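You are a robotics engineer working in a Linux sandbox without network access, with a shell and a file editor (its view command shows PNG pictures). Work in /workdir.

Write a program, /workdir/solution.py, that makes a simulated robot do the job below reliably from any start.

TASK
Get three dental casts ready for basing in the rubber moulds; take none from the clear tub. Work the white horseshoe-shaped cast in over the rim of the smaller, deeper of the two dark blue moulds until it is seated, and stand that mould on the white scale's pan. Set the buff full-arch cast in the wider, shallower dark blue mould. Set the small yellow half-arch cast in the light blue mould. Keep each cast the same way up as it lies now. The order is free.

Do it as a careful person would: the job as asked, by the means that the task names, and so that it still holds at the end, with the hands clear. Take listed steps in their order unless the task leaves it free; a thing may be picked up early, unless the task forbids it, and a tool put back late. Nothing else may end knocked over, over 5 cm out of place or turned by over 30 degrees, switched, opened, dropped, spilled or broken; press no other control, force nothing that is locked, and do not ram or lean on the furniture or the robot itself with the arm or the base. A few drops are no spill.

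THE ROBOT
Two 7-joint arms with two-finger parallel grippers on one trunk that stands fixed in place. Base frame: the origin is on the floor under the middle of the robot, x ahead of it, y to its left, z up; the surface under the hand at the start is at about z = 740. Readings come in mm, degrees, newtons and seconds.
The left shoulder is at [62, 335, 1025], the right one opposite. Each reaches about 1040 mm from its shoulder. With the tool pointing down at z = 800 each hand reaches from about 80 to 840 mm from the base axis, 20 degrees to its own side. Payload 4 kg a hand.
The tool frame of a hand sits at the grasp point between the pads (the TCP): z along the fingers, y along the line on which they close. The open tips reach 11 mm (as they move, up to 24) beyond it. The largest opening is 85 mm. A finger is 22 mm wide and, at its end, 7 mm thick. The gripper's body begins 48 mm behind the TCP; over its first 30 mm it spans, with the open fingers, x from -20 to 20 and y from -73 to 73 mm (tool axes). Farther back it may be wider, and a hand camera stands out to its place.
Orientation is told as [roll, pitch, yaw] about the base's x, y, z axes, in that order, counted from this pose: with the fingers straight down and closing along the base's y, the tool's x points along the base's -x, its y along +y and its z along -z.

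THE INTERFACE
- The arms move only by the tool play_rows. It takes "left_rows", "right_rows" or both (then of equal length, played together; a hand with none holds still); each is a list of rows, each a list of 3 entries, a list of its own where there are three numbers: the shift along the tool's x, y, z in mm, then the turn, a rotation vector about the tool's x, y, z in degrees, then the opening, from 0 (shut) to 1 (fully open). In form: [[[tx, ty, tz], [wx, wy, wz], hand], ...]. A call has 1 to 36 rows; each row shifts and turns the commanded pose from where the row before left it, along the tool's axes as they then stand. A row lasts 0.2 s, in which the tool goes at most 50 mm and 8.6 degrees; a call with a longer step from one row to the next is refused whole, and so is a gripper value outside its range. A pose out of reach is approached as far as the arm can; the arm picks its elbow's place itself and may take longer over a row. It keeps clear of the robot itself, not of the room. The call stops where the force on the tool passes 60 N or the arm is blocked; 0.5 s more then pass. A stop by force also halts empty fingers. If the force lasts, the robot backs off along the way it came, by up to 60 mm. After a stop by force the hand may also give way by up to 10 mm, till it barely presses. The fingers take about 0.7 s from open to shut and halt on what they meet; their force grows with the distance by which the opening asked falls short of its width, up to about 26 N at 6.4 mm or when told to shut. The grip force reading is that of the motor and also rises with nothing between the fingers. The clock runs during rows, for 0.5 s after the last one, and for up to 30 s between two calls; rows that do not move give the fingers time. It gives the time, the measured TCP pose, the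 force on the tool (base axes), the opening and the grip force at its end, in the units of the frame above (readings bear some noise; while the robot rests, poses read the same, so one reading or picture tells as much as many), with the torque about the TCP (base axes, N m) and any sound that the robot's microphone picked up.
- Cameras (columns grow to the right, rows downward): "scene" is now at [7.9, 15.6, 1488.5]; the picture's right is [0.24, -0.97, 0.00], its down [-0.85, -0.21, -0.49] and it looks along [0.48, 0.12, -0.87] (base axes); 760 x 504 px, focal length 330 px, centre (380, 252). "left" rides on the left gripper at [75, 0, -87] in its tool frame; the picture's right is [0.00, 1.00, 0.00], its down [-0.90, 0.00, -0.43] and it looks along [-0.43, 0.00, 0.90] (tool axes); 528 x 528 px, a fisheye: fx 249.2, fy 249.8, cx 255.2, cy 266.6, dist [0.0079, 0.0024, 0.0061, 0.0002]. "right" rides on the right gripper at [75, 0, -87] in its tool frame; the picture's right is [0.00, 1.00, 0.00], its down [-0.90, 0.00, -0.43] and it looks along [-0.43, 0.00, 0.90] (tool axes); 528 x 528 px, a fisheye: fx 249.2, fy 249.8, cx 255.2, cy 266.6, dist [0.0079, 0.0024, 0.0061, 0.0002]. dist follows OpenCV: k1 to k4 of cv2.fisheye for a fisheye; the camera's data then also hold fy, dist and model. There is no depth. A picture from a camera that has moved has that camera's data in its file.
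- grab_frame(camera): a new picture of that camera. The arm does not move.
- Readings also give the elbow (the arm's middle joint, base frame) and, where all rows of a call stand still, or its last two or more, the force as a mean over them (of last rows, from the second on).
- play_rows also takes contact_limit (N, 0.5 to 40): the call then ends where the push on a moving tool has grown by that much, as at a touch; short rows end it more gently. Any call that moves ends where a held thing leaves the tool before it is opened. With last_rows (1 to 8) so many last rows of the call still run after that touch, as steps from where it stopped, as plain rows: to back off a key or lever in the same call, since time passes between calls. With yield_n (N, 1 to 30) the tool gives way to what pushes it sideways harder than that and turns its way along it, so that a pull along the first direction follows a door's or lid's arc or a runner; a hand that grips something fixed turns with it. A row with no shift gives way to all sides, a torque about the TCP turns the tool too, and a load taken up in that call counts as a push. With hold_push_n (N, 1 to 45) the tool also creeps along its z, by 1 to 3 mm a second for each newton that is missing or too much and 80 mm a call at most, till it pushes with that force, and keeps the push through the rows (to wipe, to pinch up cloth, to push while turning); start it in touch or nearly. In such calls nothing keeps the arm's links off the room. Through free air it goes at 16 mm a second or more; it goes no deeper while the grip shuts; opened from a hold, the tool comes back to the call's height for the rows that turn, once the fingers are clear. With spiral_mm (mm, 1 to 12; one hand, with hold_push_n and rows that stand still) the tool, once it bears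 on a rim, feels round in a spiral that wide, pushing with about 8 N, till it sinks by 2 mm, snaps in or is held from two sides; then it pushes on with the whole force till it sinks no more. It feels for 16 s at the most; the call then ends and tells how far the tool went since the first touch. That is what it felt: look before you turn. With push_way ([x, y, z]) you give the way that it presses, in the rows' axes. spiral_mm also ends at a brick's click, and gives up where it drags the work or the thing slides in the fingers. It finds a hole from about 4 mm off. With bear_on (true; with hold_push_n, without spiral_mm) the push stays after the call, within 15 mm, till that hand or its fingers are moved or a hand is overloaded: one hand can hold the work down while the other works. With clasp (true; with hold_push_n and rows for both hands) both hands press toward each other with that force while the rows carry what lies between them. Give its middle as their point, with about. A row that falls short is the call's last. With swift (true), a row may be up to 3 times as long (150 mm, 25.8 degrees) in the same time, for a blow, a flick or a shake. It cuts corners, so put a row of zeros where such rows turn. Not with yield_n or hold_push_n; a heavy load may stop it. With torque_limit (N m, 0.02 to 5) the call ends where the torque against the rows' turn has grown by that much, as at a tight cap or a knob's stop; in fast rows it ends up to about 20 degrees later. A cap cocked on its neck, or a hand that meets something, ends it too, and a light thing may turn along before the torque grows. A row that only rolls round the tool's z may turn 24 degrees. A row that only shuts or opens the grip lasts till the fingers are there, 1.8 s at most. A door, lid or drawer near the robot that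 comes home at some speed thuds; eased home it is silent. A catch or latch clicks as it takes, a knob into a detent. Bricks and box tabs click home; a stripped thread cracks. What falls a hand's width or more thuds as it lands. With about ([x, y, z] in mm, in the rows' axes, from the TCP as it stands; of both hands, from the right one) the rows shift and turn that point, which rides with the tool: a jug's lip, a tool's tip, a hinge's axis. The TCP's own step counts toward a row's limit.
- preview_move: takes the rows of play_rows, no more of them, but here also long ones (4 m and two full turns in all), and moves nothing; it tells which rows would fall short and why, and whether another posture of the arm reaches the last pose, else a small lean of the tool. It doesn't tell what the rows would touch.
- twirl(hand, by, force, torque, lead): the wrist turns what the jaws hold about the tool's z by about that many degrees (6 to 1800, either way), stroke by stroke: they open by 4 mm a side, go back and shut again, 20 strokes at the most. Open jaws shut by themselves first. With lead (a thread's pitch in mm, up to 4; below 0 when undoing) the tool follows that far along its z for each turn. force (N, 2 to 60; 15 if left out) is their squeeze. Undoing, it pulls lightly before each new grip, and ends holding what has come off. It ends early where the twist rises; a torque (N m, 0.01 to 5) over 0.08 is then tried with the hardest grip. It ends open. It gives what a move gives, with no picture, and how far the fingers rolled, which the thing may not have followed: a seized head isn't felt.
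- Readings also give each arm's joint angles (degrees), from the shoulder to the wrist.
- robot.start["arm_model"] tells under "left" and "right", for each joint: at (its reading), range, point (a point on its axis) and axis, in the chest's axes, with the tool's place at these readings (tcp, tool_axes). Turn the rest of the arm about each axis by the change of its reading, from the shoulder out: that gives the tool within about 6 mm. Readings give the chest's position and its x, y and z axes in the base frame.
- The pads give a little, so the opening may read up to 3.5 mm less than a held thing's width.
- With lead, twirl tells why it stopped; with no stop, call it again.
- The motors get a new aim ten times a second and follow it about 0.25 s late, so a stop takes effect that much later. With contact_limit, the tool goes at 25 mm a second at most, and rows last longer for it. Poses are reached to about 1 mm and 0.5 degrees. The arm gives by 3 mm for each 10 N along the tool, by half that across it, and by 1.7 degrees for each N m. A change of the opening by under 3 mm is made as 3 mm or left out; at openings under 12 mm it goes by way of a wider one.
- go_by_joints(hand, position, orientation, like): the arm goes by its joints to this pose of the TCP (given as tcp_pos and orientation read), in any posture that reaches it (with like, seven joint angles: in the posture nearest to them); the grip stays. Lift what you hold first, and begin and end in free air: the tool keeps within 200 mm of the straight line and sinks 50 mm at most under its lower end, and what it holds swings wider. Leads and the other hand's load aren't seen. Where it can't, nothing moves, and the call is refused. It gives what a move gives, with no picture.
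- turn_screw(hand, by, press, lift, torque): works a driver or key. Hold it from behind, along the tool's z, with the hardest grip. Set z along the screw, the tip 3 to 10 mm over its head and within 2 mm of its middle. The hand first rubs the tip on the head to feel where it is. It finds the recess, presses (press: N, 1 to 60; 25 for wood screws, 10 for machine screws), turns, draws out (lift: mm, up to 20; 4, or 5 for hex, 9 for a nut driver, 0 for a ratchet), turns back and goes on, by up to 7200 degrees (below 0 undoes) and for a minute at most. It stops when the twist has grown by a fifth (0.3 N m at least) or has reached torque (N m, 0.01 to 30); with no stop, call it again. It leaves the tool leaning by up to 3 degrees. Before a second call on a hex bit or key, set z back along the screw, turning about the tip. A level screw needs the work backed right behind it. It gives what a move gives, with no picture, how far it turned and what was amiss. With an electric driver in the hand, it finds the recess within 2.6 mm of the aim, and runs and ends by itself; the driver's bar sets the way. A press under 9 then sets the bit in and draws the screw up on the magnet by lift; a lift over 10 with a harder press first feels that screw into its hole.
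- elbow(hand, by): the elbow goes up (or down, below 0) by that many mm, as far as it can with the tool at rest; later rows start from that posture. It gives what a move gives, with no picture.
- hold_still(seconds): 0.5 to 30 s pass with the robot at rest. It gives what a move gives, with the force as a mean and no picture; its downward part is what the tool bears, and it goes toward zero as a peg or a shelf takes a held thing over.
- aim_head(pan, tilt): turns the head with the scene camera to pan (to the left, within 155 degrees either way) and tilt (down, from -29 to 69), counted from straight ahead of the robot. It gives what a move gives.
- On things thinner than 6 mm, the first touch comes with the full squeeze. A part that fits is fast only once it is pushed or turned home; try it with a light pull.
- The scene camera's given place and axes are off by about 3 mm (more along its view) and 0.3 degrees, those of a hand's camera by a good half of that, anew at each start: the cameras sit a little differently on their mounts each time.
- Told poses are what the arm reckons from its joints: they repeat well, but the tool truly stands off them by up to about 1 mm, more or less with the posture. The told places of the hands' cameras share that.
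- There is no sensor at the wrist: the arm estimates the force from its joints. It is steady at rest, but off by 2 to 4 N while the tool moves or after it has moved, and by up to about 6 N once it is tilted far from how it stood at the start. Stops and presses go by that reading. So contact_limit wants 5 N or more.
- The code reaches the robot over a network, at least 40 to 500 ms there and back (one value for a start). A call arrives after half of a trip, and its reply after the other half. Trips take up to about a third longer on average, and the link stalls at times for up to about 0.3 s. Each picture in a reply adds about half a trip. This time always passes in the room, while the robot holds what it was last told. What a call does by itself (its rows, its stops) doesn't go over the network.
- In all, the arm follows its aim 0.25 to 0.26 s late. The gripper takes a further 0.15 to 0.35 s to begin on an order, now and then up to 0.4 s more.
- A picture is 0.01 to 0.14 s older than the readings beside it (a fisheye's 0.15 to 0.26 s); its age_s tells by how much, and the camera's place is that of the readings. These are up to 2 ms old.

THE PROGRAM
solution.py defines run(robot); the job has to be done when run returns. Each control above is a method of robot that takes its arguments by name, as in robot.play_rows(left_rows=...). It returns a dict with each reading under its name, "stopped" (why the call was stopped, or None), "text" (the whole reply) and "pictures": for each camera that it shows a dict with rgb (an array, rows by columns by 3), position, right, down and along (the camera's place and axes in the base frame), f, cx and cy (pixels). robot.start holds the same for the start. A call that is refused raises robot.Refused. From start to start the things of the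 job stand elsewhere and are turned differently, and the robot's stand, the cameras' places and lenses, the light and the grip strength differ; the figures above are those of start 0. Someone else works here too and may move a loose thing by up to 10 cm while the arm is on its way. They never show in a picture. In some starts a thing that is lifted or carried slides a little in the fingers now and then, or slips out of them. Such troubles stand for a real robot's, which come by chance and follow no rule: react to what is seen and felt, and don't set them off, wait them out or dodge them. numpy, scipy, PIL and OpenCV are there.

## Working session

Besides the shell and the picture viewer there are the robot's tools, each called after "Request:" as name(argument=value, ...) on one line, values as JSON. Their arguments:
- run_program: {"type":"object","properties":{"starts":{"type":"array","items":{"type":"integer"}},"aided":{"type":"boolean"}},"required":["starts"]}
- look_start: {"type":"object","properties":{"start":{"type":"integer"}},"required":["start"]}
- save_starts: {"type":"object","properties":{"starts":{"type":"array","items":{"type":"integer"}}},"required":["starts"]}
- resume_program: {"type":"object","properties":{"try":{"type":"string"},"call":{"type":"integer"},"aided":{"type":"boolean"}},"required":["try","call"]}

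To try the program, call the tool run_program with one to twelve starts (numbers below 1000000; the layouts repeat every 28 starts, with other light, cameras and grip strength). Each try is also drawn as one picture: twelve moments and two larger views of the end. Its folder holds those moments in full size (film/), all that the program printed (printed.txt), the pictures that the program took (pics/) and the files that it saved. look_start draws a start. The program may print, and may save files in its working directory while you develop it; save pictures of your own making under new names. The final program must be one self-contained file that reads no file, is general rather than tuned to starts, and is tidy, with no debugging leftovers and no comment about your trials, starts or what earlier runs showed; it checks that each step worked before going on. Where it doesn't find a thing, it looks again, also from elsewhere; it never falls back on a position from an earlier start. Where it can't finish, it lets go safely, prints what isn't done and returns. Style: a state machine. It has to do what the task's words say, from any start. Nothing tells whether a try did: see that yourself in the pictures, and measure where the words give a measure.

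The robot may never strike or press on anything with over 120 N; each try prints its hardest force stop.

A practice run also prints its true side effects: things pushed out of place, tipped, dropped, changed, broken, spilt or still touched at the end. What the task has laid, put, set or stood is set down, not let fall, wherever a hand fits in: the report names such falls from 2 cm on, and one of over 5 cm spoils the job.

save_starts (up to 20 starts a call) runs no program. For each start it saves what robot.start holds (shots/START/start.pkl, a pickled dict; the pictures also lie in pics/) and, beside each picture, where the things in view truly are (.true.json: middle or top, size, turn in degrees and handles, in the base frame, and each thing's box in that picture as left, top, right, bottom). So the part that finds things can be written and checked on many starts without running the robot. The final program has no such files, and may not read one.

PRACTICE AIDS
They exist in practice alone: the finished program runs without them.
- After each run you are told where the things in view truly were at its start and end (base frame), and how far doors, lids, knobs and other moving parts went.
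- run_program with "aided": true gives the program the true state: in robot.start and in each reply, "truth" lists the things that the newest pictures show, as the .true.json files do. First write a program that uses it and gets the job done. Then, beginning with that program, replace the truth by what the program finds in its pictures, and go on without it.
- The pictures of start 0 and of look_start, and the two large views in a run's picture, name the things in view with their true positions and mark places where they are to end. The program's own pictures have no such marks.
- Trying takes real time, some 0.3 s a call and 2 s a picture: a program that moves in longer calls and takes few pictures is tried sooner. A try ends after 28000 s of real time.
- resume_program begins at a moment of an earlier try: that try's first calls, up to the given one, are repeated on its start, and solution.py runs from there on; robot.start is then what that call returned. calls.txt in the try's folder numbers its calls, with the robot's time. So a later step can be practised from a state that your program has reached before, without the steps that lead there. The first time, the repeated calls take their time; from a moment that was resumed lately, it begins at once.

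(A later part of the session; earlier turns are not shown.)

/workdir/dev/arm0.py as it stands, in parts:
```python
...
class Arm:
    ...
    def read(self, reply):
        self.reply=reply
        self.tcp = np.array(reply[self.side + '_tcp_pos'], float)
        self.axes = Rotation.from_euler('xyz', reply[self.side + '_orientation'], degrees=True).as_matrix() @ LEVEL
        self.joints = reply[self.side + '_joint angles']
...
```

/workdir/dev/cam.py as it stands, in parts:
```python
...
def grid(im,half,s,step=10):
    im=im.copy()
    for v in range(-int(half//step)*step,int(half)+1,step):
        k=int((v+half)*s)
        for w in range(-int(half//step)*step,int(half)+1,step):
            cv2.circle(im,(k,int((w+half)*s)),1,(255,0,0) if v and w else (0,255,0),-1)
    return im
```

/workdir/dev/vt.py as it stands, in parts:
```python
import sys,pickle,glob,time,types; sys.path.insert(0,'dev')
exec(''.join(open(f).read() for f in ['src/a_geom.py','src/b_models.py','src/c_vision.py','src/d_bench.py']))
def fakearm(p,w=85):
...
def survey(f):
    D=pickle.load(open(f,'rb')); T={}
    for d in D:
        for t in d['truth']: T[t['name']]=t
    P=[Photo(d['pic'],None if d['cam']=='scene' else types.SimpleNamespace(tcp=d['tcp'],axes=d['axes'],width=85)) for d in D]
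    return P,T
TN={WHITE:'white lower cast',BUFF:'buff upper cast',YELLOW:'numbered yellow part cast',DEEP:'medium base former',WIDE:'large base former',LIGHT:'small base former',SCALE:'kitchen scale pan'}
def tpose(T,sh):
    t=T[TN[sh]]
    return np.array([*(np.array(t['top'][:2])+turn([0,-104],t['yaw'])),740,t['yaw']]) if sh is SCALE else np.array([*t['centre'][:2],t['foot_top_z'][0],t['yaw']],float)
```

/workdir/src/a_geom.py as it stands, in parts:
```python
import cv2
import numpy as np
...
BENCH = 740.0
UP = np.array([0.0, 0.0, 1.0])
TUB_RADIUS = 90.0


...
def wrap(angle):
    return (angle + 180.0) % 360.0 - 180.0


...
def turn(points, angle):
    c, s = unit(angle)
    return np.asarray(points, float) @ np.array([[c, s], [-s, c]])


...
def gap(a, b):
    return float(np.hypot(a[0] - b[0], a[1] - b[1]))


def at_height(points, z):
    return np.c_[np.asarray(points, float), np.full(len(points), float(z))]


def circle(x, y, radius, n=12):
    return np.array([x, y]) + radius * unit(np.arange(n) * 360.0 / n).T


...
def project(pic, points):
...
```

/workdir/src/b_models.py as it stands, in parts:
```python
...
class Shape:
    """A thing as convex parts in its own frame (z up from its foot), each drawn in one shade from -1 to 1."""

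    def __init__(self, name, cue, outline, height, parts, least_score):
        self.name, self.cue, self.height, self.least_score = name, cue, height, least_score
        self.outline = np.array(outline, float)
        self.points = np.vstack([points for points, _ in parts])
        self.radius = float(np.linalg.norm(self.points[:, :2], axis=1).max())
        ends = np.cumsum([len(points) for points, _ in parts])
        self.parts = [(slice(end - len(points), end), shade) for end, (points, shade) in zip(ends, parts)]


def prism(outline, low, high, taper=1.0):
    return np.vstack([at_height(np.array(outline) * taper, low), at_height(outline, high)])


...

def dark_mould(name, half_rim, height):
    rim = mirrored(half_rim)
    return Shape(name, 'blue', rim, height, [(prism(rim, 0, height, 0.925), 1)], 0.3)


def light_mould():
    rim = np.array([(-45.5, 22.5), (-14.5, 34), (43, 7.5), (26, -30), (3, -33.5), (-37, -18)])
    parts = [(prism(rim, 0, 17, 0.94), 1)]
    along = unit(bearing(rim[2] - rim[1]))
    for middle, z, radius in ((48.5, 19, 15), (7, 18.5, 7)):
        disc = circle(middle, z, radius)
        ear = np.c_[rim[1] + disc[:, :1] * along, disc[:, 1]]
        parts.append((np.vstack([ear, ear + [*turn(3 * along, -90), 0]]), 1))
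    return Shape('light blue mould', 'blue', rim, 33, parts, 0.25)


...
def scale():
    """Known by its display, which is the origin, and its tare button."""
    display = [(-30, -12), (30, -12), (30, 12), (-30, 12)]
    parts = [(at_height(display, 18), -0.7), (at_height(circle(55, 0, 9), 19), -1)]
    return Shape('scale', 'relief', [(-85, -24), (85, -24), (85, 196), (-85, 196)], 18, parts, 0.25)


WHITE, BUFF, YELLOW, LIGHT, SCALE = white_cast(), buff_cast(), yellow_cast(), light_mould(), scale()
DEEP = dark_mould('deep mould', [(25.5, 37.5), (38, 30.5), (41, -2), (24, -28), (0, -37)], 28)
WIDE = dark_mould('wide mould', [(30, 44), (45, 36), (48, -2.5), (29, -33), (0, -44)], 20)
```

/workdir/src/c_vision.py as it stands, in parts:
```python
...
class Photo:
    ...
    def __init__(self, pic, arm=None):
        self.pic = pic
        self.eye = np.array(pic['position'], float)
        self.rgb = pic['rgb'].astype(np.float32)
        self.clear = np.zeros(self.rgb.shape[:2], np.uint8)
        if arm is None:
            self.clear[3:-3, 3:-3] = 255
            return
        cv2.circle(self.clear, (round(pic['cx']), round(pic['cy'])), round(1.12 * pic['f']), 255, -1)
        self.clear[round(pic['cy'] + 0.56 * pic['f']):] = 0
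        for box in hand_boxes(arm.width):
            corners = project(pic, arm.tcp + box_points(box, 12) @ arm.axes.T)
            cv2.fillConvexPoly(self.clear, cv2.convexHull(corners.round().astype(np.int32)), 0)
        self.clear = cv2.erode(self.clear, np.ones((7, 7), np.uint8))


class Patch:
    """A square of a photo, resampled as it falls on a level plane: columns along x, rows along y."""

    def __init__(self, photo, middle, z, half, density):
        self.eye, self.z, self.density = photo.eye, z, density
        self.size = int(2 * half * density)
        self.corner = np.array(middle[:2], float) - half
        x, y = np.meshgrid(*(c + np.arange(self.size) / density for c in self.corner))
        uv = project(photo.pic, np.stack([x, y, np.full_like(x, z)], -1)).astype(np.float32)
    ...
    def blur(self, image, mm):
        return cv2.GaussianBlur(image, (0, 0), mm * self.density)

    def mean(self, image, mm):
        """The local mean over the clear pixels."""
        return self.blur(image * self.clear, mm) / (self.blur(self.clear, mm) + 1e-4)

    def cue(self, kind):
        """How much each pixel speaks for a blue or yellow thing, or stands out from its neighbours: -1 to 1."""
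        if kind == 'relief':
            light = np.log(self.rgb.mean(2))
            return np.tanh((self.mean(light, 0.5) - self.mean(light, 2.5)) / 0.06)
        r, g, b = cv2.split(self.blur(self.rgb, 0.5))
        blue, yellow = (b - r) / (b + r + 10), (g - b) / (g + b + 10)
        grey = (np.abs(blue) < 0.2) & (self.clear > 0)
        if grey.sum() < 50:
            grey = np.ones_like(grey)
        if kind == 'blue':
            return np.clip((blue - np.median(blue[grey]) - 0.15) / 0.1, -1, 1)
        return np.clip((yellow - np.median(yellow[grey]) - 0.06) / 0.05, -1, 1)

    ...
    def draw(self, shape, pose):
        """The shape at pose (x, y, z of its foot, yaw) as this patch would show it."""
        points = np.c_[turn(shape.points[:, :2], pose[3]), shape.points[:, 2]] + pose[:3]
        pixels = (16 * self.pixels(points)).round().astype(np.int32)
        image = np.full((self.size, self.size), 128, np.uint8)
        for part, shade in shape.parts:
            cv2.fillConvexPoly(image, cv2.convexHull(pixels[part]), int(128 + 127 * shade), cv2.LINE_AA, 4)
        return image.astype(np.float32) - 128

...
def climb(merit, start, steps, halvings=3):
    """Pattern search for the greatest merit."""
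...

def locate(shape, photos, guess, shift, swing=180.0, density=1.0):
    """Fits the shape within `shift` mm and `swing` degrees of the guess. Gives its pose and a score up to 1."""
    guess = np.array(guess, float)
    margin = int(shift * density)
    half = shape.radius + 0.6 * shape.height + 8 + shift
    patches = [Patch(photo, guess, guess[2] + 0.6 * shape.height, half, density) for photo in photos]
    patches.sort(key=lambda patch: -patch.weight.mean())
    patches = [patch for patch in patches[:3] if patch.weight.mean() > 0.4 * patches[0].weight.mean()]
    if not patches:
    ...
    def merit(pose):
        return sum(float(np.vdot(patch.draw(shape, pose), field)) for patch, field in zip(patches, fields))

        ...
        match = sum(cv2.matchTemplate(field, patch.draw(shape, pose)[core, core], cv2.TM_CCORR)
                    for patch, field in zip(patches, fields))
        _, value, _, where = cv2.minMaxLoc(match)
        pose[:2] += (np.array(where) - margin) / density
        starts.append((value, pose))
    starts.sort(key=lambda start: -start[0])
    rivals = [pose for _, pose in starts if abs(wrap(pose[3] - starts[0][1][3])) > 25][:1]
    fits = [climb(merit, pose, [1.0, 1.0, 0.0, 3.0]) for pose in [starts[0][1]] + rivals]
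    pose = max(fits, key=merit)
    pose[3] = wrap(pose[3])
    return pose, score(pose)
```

View /workdir/view/a.png

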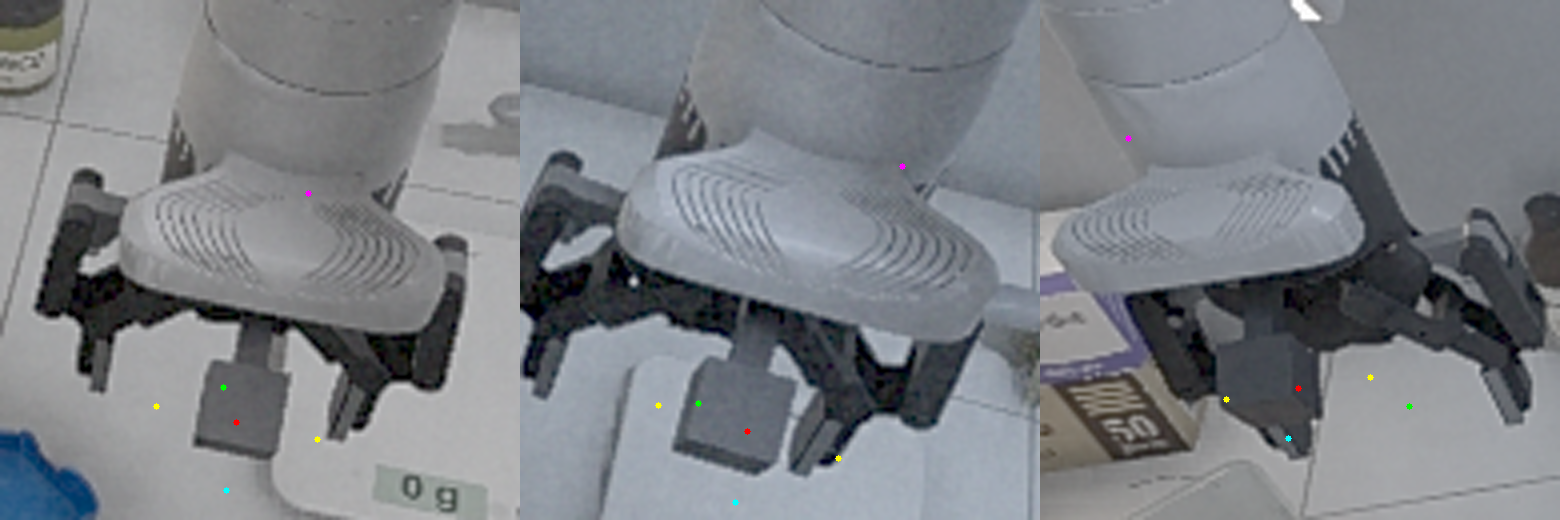

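```bash
cd /workdir && cat > dev/t3.py <<'EOF'
exec(open('dev/vt.py').read())
def nests(cast,mould,inset):
    rim=mould.outline; e=np.roll(rim,-1,0)-rim; ok=np.linalg.norm(e,axis=1)>1; n=turn(e[ok],90); n/=np.linalg.norm(n,axis=1)[:,None]
    room=(n*rim[ok]).sum(1)-inset
    S=np.stack(np.meshgrid(*[np.arange(-10,10.1,.5)]*2),-1).reshape(-1,2); out=[]
    for yaw in range(-180,180,10):
        c=(room-(turn(cast.outline,yaw)@n.T).max(0)-S@n.T); soft=-np.log(np.exp(-c).sum(1)); i=soft.argmax()
        out.append('%d:(%.1f,%.1f)%.1f'%(yaw,*S[i],c[i].min()))
    print(cast.name,' '.join(out))
nests(WHITE,DEEP,7); nests(BUFF,WIDE,7); nests(YELLOW,LIGHT,6)
EOF
python3 dev/t3.py
```

```text
white cast -180:(0.0,10.0)-7.7 -170:(-0.5,9.0)-7.8 -160:(-1.0,7.5)-7.1 -150:(-1.5,8.0)-7.5 -140:(-3.0,8.5)-7.0 -130:(-3.5,7.5)-6.2 -120:(-5.5,6.5)-5.3 -110:(-7.5,6.0)-5.9 -100:(-8.5,5.0)-6.1 -90:(-7.5,3.5)-6.9 -80:(-6.5,1.0)-7.4 -70:(-7.5,-1.0)-8.2 -60:(-7.5,-3.0)-7.9 -50:(-6.0,-3.0)-8.2 -40:(-3.5,-3.0)-7.3 -30:(-2.5,-2.5)-5.6 -20:(-2.5,-1.5)-4.5 -10:(-2.0,-0.5)-3.0 0:(0.0,1.0)-1.6 10:(2.0,-0.5)-3.0 20:(2.5,-1.5)-4.5 30:(2.5,-2.5)-5.6 40:(3.5,-3.0)-7.3 50:(6.0,-3.0)-8.2 60:(7.5,-3.0)-7.9 70:(7.5,-1.0)-8.2 80:(6.5,1.0)-7.4 90:(7.5,3.5)-6.9 100:(8.5,5.0)-6.1 110:(7.5,6.0)-5.9 120:(5.5,6.5)-5.3 130:(3.5,7.5)-6.2 140:(3.0,8.5)-7.0 150:(1.5,8.0)-7.5 160:(1.0,7.5)-7.1 170:(0.5,9.0)-7.8
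buff cast -180:(-2.0,1.5)5.3 -170:(0.5,4.0)7.1 -160:(1.5,3.5)5.5 -150:(2.5,3.5)4.0 -140:(2.5,2.5)3.4 -130:(3.0,2.0)3.6 -120:(5.0,2.0)3.1 -110:(6.0,3.0)2.9 -100:(6.5,2.5)2.7 -90:(7.0,3.0)3.5 -80:(8.5,4.0)3.1 -70:(9.5,4.5)2.5 -60:(9.0,5.5)2.4 -50:(4.5,5.5)2.0 -40:(-2.5,5.5)1.9 -30:(-6.0,4.5)1.5 -20:(-5.5,5.0)1.1 -10:(-4.0,5.0)1.8 0:(-4.0,5.5)3.0 10:(-5.0,6.5)3.5 20:(-4.5,7.0)3.5 30:(-4.0,7.5)4.6 40:(-4.0,7.0)5.5 50:(-4.0,7.0)4.9 60:(-3.5,6.5)4.9 70:(-3.0,6.0)6.1 80:(-1.0,4.0)6.6 90:(0.0,2.0)5.0 100:(-0.5,1.0)3.2 110:(-1.0,-0.5)2.4 120:(-1.0,-2.0)1.4 130:(0.0,-2.5)0.5 140:(0.5,-3.0)0.7 150:(0.0,-2.5)1.3 160:(-2.0,-2.0)3.0 170:(-4.0,-0.5)4.5
yellow cast -180:(-4.0,1.0)-6.9 -170:(-2.0,0.5)-5.0 -160:(-1.5,1.5)-2.9 -150:(-2.0,2.0)-1.0 -140:(-2.5,2.0)1.0 -130:(-3.5,2.0)2.1 -120:(-2.5,2.0)1.1 -110:(-1.5,1.5)-0.0 -100:(-1.0,1.0)-0.2 -90:(-0.5,0.0)-0.6 -80:(-2.5,0.5)-2.9 -70:(-8.0,3.0)-5.0 -60:(-10.0,4.5)-6.8 -50:(-10.0,4.0)-8.7 -40:(-10.0,3.0)-10.1 -30:(-10.0,2.0)-10.5 -20:(-10.0,1.0)-10.0 -10:(-10.0,0.0)-8.5 0:(-10.0,0.0)-6.9 10:(-10.0,-0.5)-5.2 20:(-8.5,-2.0)-3.1 30:(-7.0,-3.0)-1.3 40:(-6.5,-3.0)0.7 50:(-7.0,-2.5)1.9 60:(-6.0,-2.0)2.3 70:(-4.5,-1.0)3.2 80:(-2.0,-4.0)1.6 90:(-0.5,-6.0)-0.3 100:(-1.0,-5.5)-2.9 110:(-4.0,-4.5)-5.4 120:(-7.0,-3.5)-7.2 130:(-10.0,-2.0)-8.4 140:(-10.0,-0.5)-9.8 150:(-9.5,0.5)-10.1 160:(-9.5,2.0)-9.5 170:(-6.5,2.0)-8.1
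```

```bash
cd /workdir && python3 - <<'EOF'
s=open('src/a_geom.py').read()
s='''"""Sets three dental casts in their rubber moulds and stands the deep mould on the scale.

Lengths are in mm and angles in degrees, in the robot's base frame.
A thing's pose is [x, y, z of its foot, yaw]; a hand's pose is [x, y, z of the TCP, heading, tilt].
"""
import copy
import itertools
from collections import Counter, namedtuple

'''+s[s.index('import cv2'):]
s=s.replace("TUB_RADIUS = 90.0\n","")
s=s.replace('''def at_height(''','''def compose(frame, local):
    """The pose that `local` has when it is told in `frame`."""
    return np.array([*(frame[:2] + turn(local[:2], frame[3])), frame[2] + local[2], wrap(frame[3] + local[3])])


def relative(frame, pose):
    """`pose` as told in `frame`."""
    return np.array([*turn(pose[:2] - frame[:2], -frame[3]), pose[2] - frame[2], wrap(pose[3] - frame[3])])


def raised(pose, by):
    pose = np.array(pose, float)
    pose[2] += by
    return pose


def at_height(''')
open('src/a_geom.py','w').write(s)
s=open('src/b_models.py').read()
s=s.replace('''    def __init__(self, name, cue, outline, height, parts, least_score):
        self.name, self.cue, self.height, self.least_score = name, cue, height, least_score
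''','''    def __init__(self, name, cue, outline, height, parts, least_score, floor=0.0, rim=0.0):
        self.name, self.cue, self.height, self.least_score = name, cue, height, least_score
        self.floor, self.rim = floor, rim
''')
s=s.replace('''

def prism(''','''
    def placed(self, pose, points=None):
        points = self.points if points is None else points
        return np.c_[turn(points[:, :2], pose[3]), points[:, 2]] + pose[:3]

    def hull(self, pose):
        return self.placed(pose, prism(self.outline, 0, self.height))


def prism(''',1)
s=s.replace("def dark_mould(name, half_rim, height):","def dark_mould(name, half_rim, floor, height):").replace("1)], 0.3)","1)], 0.3, floor, height)")
s=s.replace("'blue', rim, 33, parts, 0.25)","'blue', rim, 33, parts, 0.3, 6, 17)").replace("(0, -37)], 28)","(0, -37)], 3, 28)").replace("(0, -44)], 20)","(0, -44)], 6, 20)")
s=s.replace("Shape('scale', 'relief', [(-85, -24), (85, -24), (85, 196), (-85, 196)], 18, parts, 0.25)","Shape('scale', 'ink', [(-85, -24), (85, -24), (85, 196), (-85, 196)], 18, parts, 0.2, 18, 18)")
s=s.replace("(at_height(display, 18), -0.7), (at_height(circle(55, 0, 9), 19), -1)","(at_height(display, 18), 0.8), (at_height(circle(55, 0, 9), 19), 1)")
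s+='''MOULDS, CASTS = (LIGHT, WIDE, DEEP), (BUFF, YELLOW, WHITE)

# A hold: the point between the pads, the direction of closing, the heights of the finger tips and of the
# contact over the thing's foot, the thing's width there, the opening to come in with, and a cost for choosing it.
Hold = namedtuple('Hold', 'x y direction low touch width opening cost')
HOLDS = {
    WHITE: [Hold(0, 12, 0, 14, 19, 61, 80, 0), Hold(0, -16, 90, 3, 8, 32, 50, 2)],
    BUFF: [Hold(-2, -5, 5, 13, 20, 54, 76, 0), Hold(-4, -1, 22, 13, 20, 54, 76, 0.3),
           Hold(-4.5, 1, 60, 3, 7, 54, 74, 1), Hold(-11, 2, 84, 3, 7, 52, 72, 2)],
    YELLOW: [Hold(-1, 2, 0, 6, 9, 33, 52, 0)],
    DEEP: [Hold(0, 0, 90, 10, 25, 74.5, 85, 0)],
}

# A task: what goes onto what, the seats (x, y, yaw, cost) at which it fits in the target's frame, and how far
# from the nearest seat it may end.
Task = namedtuple('Task', 'thing target seats tolerance')
TASKS = [
    Task(YELLOW, LIGHT, [(-4.5, -1, 69, 0), (-3.5, 2, -130, 3)], 7),
    Task(BUFF, WIDE, [(0.5, 4, -170, 0), (-4, -0.5, 170, 0.5), (2.5, 3.5, -150, 0.5), (3, 2, -130, 1), (6, 3, -110, 1),
                      (7, 3, -90, 1), (-4, 5.5, 0, 1), (-4, 7.5, 30, 0.5), (-4, 7, 45, 0.5), (-3, 6, 70, 0.3),
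                      (0, 2, 90, 0.5)], 10),
    Task(WHITE, DEEP, [(0, 1.8, 0, 0)], 7),
    Task(DEEP, SCALE, [(0, 104, yaw, 0) for yaw in range(-180, 180, 15)], 25),
]

'''
open('src/b_models.py','w').write(s)
s=open('src/c_vision.py').read()
s=s.replace('''        self.clear = cv2.erode(self.clear, np.ones((7, 7), np.uint8))
''','''        self.clear = cv2.erode(self.clear, np.ones((7, 7), np.uint8))

    def without(self, points):
        """The same photo with the solid that these points span masked out."""
        photo = copy.copy(self)
        photo.clear = self.clear.copy()
        hull = cv2.convexHull(project(self.pic, points).round().astype(np.int32))
        cv2.fillConvexPoly(photo.clear, hull, 0)
        cv2.polylines(photo.clear, [hull], True, 0, 9)
        return photo
''')
s=s.replace('''        if kind == 'relief':
            light = np.log(self.rgb.mean(2))
            return np.tanh((self.mean(light, 0.5) - self.mean(light, 2.5)) / 0.06)
''','''        light = np.log(self.rgb.mean(2))
        if kind == 'relief':
            return np.tanh((self.mean(light, 0.5) - self.mean(light, 2.5)) / 0.06)
        if kind == 'ink':
            paper = cv2.morphologyEx(self.mean(light, 1.5), cv2.MORPH_CLOSE, np.ones((int(40 * self.density),) * 2))
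            return np.clip((paper - self.mean(light, 0.7) - 0.11) / 0.07, -1, 1)
''').replace("speaks for a blue or yellow thing, or stands out from its neighbours: -1 to 1.","speaks for a blue, yellow or printed thing, or for a raised detail: -1 to 1.")
s=s.replace('''        points = np.c_[turn(shape.points[:, :2], pose[3]), shape.points[:, 2]] + pose[:3]
        pixels = (16 * self.pixels(points))''','''        pixels = (16 * self.pixels(shape.placed(pose)))''')
s=s.replace("def locate(shape, photos, guess, shift, swing=180.0, density=1.0):","def locate(shape, photos, guess, shift, swing=180.0, density=1.0, free_height=False):")
s=s.replace('''    pose = max(fits, key=merit)
''','''    pose = max(fits, key=merit)
    if free_height:
        ray = (pose[:3] + [0, 0, 0.6 * shape.height] - patches[0].eye)
        ray = np.append(ray / ray[2], 0.0)
        fits = [climb(merit, pose + dz * ray, [0.5, 0.5, 0.0, 1.0], 1) for dz in np.arange(-10, 4.1, 2)]
        pose = max(fits, key=lambda fit: merit(fit) * (1 - ((fit[2] - guess[2]) / 40) ** 2))
''')
open('src/c_vision.py','w').write(s)
EOF
cat > src/d_bench.py <<'EOF'

class Chart:
    """Several photos fused into one plan of the bench, to pick out places worth a closer comparison."""

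    MIDDLE, HALF, DENSITY = (640.0, 120.0), 520.0, 0.5

    def __init__(self, photos, z=BENCH + 15):
        self.patches = [Patch(photo, self.MIDDLE, z, self.HALF, self.DENSITY) for photo in photos]
        self.grid = self.patches[0]
        self.blue = self.fuse(lambda patch: patch.cue('blue').clip(0, 1))
        self.yellow = self.fuse(lambda patch: patch.cue('yellow').clip(0, 1))
        self.light = self.fuse(self.brightness)

    @classmethod
    def cells(cls, points):
        """The (column, row) of the plan for each point."""
        cells = (np.asarray(points)[..., :2] - cls.MIDDLE + cls.HALF) * cls.DENSITY
        return cells.round().astype(np.int32).clip(0, int(2 * cls.HALF * cls.DENSITY) - 1)

    def fuse(self, measure):
        weights = [patch.weight ** 2 for patch in self.patches]
        return sum(measure(patch) * w for patch, w in zip(self.patches, weights)) / (sum(weights) + 1e-4)

    @staticmethod
    def brightness(patch):
        light = patch.rgb.mean(2)
        return light / np.percentile(light[patch.weight >= 0.3 * patch.weight.max()], 65)

    @staticmethod
    def corners(patch):
        """Strong where the shading changes in every direction, as on teeth, and not along lines."""
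        light = np.log(patch.rgb.mean(2))
        light = np.clip(patch.mean(light, 1.5) - patch.mean(light, 6), -0.15, 0.15)
        return np.sqrt(cv2.cornerMinEigenVal(light, 9).clip(0))

    @staticmethod
    def green(patch):
        r, g, b = cv2.split(patch.blur(patch.rgb, 2))
        tint = np.log(g / np.sqrt(r * b))
        return (tint - patch.mean(tint, 40)).clip(0, 0.08)

    def peaks(self, field, spread, floor, count):
        field, found = self.grid.blur(field.astype(np.float32), spread), []
        while len(found) < count:
            _, value, _, where = cv2.minMaxLoc(field)
            if value <= floor:
                break
            found.append(self.grid.corner + np.array(where) / self.DENSITY)
            cv2.circle(field, where, int(45 * self.DENSITY), 0, -1)
        return found

    def spots(self, shape):
        if shape.cue == 'blue':
            return self.peaks(self.blue, 20, 0.15, 10)
        if shape.cue == 'yellow':
            return self.peaks(self.yellow, 14, 0.2, 10)
        marked = np.maximum(np.maximum(self.yellow, self.blue), self.light < 0.5)
        plain = 1 - cv2.dilate(marked.astype(np.float32), np.ones((5, 5)))
        if shape is SCALE:
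            return self.peaks(self.fuse(self.green) * plain, 12, 0.004, 4)
        return self.peaks(self.fuse(self.corners) * plain, 16, 0.0, 10)


class Terrain:
    """Heights over the bench, also widened by two margins, and the cost of running points into them."""

    MARGINS = ((0, 40.0), (6, 6.0), (14, 1.5))
    LAMP_EDGE = (270.0, 765.0, 1133.0)  # the bench lamp overhangs left of this y, beyond this x at this height

    def __init__(self, heights):
        discs = [cv2.getStructuringElement(cv2.MORPH_ELLIPSE, (2 * int(mm * Chart.DENSITY) + 1,) * 2)
                 for mm, _ in self.MARGINS]
        self.layers = np.dstack([cv2.dilate(heights, disc) for disc in discs]) + BENCH
        self.weights = np.array([weight for _, weight in self.MARGINS])

    def clash(self, points):
        columns, rows = Chart.cells(points).T
        depth = np.clip((self.layers[rows, columns] - points[:, 2:] + 2) / 10, 0, 1)
        depth[self.layers[rows, columns] <= BENCH] = 0
        y, x, z = self.LAMP_EDGE
        lamp = (points[:, 1] > y) & (points[:, 0] > x + 0.74 * np.maximum(z - points[:, 2], 0)) & (points[:, 2] > 985)
        return float(self.weights @ (depth.max(0) + 0.02 * depth.sum(0))) + 40.0 * lamp.any()


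class Room:
    """What is known of the bench: the poses of the job's things and the clutter around them."""

    TUB_RADIUS, TUB_HEIGHT = 88.0, 70.0

    def __init__(self):
        self.poses = {}
        self.ruled_out = []
        self.tub = self.clutter = self.bare = None

    def study(self, photos):
        """Finds the clutter, and every thing of the job that the photos show."""
        self.tub = self.find_tub(Chart(photos, BENCH + 40))
        flat = Chart(photos, BENCH)
        self.clutter = self.carve(photos)
        self.clutter[:, self.find_wall(flat):] = 1000
        if self.tub is not None:
            cv2.circle(self.clutter, Chart.cells(self.tub).tolist(), int(self.TUB_RADIUS * Chart.DENSITY),
                       self.TUB_HEIGHT, -1)
        self.bare = cv2.medianBlur(((flat.light > 0.55) & (flat.yellow < 0.3)).astype(np.uint8), 7)
        chart, known = Chart(photos), self.poses
        self.poses = {}
        for group in ((SCALE,), MOULDS, CASTS):
            fits = [(score / shape.least_score, shape, pose) for shape in group
                    for pose, score in self.candidates(shape, photos, chart, known.get(shape))]
            for _, shape, pose in sorted(fits, key=lambda fit: -fit[0]):
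                if shape not in self.poses and self.vacant(shape, pose):
                    self.poses[shape] = pose

    def candidates(self, shape, photos, chart, last_seen=None):
        spots = chart.spots(shape) + ([] if last_seen is None else [last_seen[:2]])
        fits = [locate(shape, photos, [*spot, self.footing(shape, spot), 0.0], 30, density=0.75)
                for spot in spots if not self.in_tub(spot)]
        return [(pose, score) for pose, score in fits if score > shape.least_score and not self.in_tub(pose)
                and not any(shape is wrong and gap(pose, where) < 20 for wrong, where in self.ruled_out)]

    def spot(self, shape, photo, guess=None):
        """Measures a thing in a close photo, wherever in it the thing now is. Tells whether it was there."""
        guess = self.poses[shape] if guess is None else guess
        pose, score = locate(shape, [photo], guess, 16, density=1.5)
        if score < 1.25 * shape.least_score:
            fits = [fit for fit in self.candidates(shape, [photo], Chart([photo]), guess) if self.vacant(shape, fit[0])]
            if not fits:
                return False
            rough = max(fits, key=lambda fit: fit[1])[0]
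            pose, score = locate(shape, [photo], [*rough[:2], self.footing(shape, rough), rough[3]], 8, 10, 1.5)
        self.shift(shape, pose)
        return True

    def shift(self, shape, pose):
        """Notes a thing's new pose; what stands in or on it goes along."""
        for rider in self.riders(shape):
            self.poses[rider] = compose(pose, relative(self.poses[shape], self.poses[rider]))
        self.poses[shape] = pose

    def riders(self, shape):
        direct = [task.thing for task in TASKS if task.target is shape and self.in_place(task)]
        return direct + [rider for thing in direct for rider in self.riders(thing)]

    def in_place(self, task):
        if task.thing not in self.poses or task.target not in self.poses:
            return False
        local = relative(self.poses[task.target], self.poses[task.thing])
        return abs(local[2] - task.target.floor) < 2 and any(
            gap(local, seat) < task.tolerance and abs(wrap(local[3] - seat[2])) < 3 * task.tolerance
            for seat in task.seats)

    def in_tub(self, point):
        return self.tub is not None and gap(point, self.tub) < self.TUB_RADIUS

    def vacant(self, shape, pose):
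        group = MOULDS if shape in MOULDS else CASTS if shape in CASTS else ()
        return all(gap(pose, self.poses[other]) > 30 for other in group if other is not shape and other in self.poses)

    def footing(self, shape, point):
        """The height at which this thing would stand at that place."""
        z = BENCH
        for base in () if shape is SCALE else (SCALE,) + (MOULDS if shape in CASTS else ()):
            if base in self.poses:
                outline = base.placed(self.poses[base], at_height(base.outline, 0))[:, :2].astype(np.float32)
                if cv2.pointPolygonTest(outline, (float(point[0]), float(point[1])), False) > 0:
                    z = max(z, self.poses[base][2] + base.floor)
        return z

    @staticmethod
    def find_tub(chart):
        """The tub is the one heap of yellow scraps with something blue among them."""
        yellow, blue = chart.grid.blur(chart.yellow, 35), chart.grid.blur(chart.blue, 35)
        heap = chart.peaks(yellow * ((blue > 0.08 * yellow) & (blue < 0.6 * yellow)), 10, 0.3, 1)
        return heap[0] if heap else None

    @staticmethod
    def find_wall(chart):
        """The column of the plan at which the bench ends in a long, straight step of brightness."""
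        first, top = Chart.cells([720, -250])
        light = np.log(chart.light[top:Chart.cells([0, 420])[1]] + 0.05)
        light = cv2.medianBlur(light.astype(np.float32), 5)
        step = np.median(light[:, :-6] - light[:, 6:], axis=0)
        return first + 3 + int(step[first:Chart.cells([1080, 0])[0]].argmax())

    @staticmethod
    def carve(photos):
        """A cell counts as filled up to the height at which all photos still show something dark and not blue."""
        heights = np.zeros((int(Chart.HALF * Chart.DENSITY),) * 2, np.float32)
        for z in (18, 30, 42, 54, 66, 80, 95, 115, 135):
            dark, seen = 0.0, 0.0
            for photo in photos:
                patch = Patch(photo, Chart.MIDDLE, BENCH + z - 7, Chart.HALF, Chart.DENSITY / 2)
                red, blue, top = patch.rgb[..., 0], patch.rgb[..., 2], patch.rgb.max(2)
                around = cv2.medianBlur(top.astype(np.uint8), 45)
                dark += ((top < 0.66 * around) & (blue - red < 0.35 * blue + 6)) * patch.clear
                seen += patch.clear
            heights[(dark > 0.81 * seen) & (seen >= 2)] = z
        return cv2.resize(cv2.medianBlur(heights, 3), None, fx=2, fy=2, interpolation=cv2.INTER_NEAREST)

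    def heights(self, *left_out):
        heights = self.clutter.copy()
        for shape, pose in self.poses.items():
            if shape is not SCALE:
                near = cv2.circle(np.zeros_like(heights), Chart.cells(pose).tolist(),
                                  int(shape.radius * Chart.DENSITY), 1, -1)
                heights[(near > 0) & (heights < 45)] = 0
        left_out += tuple(rider for shape in left_out if shape is not SCALE for rider in self.riders(shape))
        for shape, pose in self.poses.items():
            if shape not in left_out:
                cover = cv2.fillConvexPoly(np.zeros_like(heights), cv2.convexHull(Chart.cells(shape.hull(pose))), 1)
                heights = np.maximum(heights, cover * np.float32(pose[2] + shape.height - BENCH))
        return heights

    def terrain(self, *left_out):
        return Terrain(self.heights(*left_out))

    def free_spots(self, thing, arms, count):
        """Clear places on the bench to set a thing down for a new grip, best first."""
        clearance = cv2.distanceTransform(self.bare & (self.heights(thing) == 0), cv2.DIST_L2, 5) / Chart.DENSITY
        ranked = []
        for point in itertools.product(range(360, 700, 20), range(-160, 340, 20)):
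            column, row = Chart.cells(point)
            if clearance[row, column] > thing.radius + 20:
                reach = max(gap(point, arm.shoulder) for arm in arms)
                ranked.append((min(clearance[row, column], 100) - 0.25 * abs(reach - 660), point))
        spots = []
        for _, point in sorted(ranked, reverse=True):
            if all(gap(point, spot) > 70 for spot in spots):
                spots.append(point)
        return spots[:count]

EOF
cat > dev/t2.py <<'EOF'
exec(open('dev/vt.py').read())
ims=[]
for f in sorted(glob.glob(sys.argv[1]+'/survey.pkl')):
    P,T=survey(f); t=time.time(); R=Room(); R.study(P); pan=np.array(T['kitchen scale pan']['top'][:2]); B=Chart(P,740)
    print(f,round(time.time()-t,1),'tub',R.tub is not None and R.tub-pan-[45,666],'wall',R.find_wall(B)*2+120-pan[0],{sh.name[:4]:(round(gap(R.poses[sh],tpose(T,sh))),round(wrap(R.poses[sh][3]-tpose(T,sh)[3]))) if sh in R.poses else None for sh in TN})
    C=Chart(P); print('   scale',[(sp-pan).round().tolist()+[round(locate(SCALE,P,[*sp,740,0],30,density=.75)[1],2)] for sp in C.spots(SCALE)])
    im=np.dstack([B.fuse(lambda p:p.rgb[...,i]) for i in range(3)]).clip(0,255).astype(np.uint8); H=R.heights()
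    h=cv2.applyColorMap((H.clip(0,140)*1.8).astype(np.uint8),cv2.COLORMAP_JET)[...,::-1].copy(); h[H==0]=im[H==0]; h[(H==0)&(R.bare==0)]//=2
    arms=[types.SimpleNamespace(shoulder=(60,y)) for y in (330,-330)]
    for sp in R.free_spots(DEEP,arms,5): cv2.circle(h,Chart.cells(sp).tolist(),4,(255,0,255),-1)
    ims.append(h[:,60:450])
cv2.imwrite('view/a.png',np.hstack(ims[:4])[...,::-1])
EOF
python3 dev/t2.py 'runs/009*'
```

```text
runs/009_start13/survey.pkl 9.6 tub [21. -2.] wall 320.0 {'whit': (4, 1), 'buff': (4, 1), 'yell': (1, 1), 'deep': (3, -1), 'wide': (4, 2), 'ligh': (3, 0), 'scal': None}
   scale [[400.0, 782.0, 0.15], [146.0, 838.0, 0.15], [-310.0, 542.0, 0.14], [442.0, 796.0, 0.09]]
runs/009_start25/survey.pkl 8.7 tub [17. -2.] wall 316.0 {'whit': (1, 0), 'buff': (1, 0), 'yell': (1, 0), 'deep': (1, 0), 'wide': (2, 0), 'ligh': (1, 1), 'scal': (3, 0)}
   scale [[-306.0, 504.0, 0.15], [-104.0, -24.0, 0.41], [-106.0, 22.0, 0.48], [136.0, 86.0, 0.18]]
runs/009_start26/survey.pkl 7.3 tub [13.  6.] wall 318.0 {'whit': (2, 0), 'buff': (2, 0), 'yell': (1, -1), 'deep': (1, 0), 'wide': (4, 0), 'ligh': (3, 1), 'scal': (1090, -174)}
   scale [[500.0, 888.0, 0.21], [402.0, 888.0, 0.15], [362.0, 868.0, 0.19], [328.0, 840.0, 0.19]]
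runs/009_start3/survey.pkl 9.1 tub [31.  6.] wall 318.0 {'whit': (1, -1), 'buff': (0, 0), 'yell': (1, 1), 'deep': (1, 1), 'wide': (2, 0), 'ligh': (1, 0), 'scal': (2, 0)}
   scale [[-396.0, 496.0, 0.1], [-104.0, -16.0, 0.52], [-538.0, 722.0, 0.24], [-106.0, 28.0, 0.5]]
```

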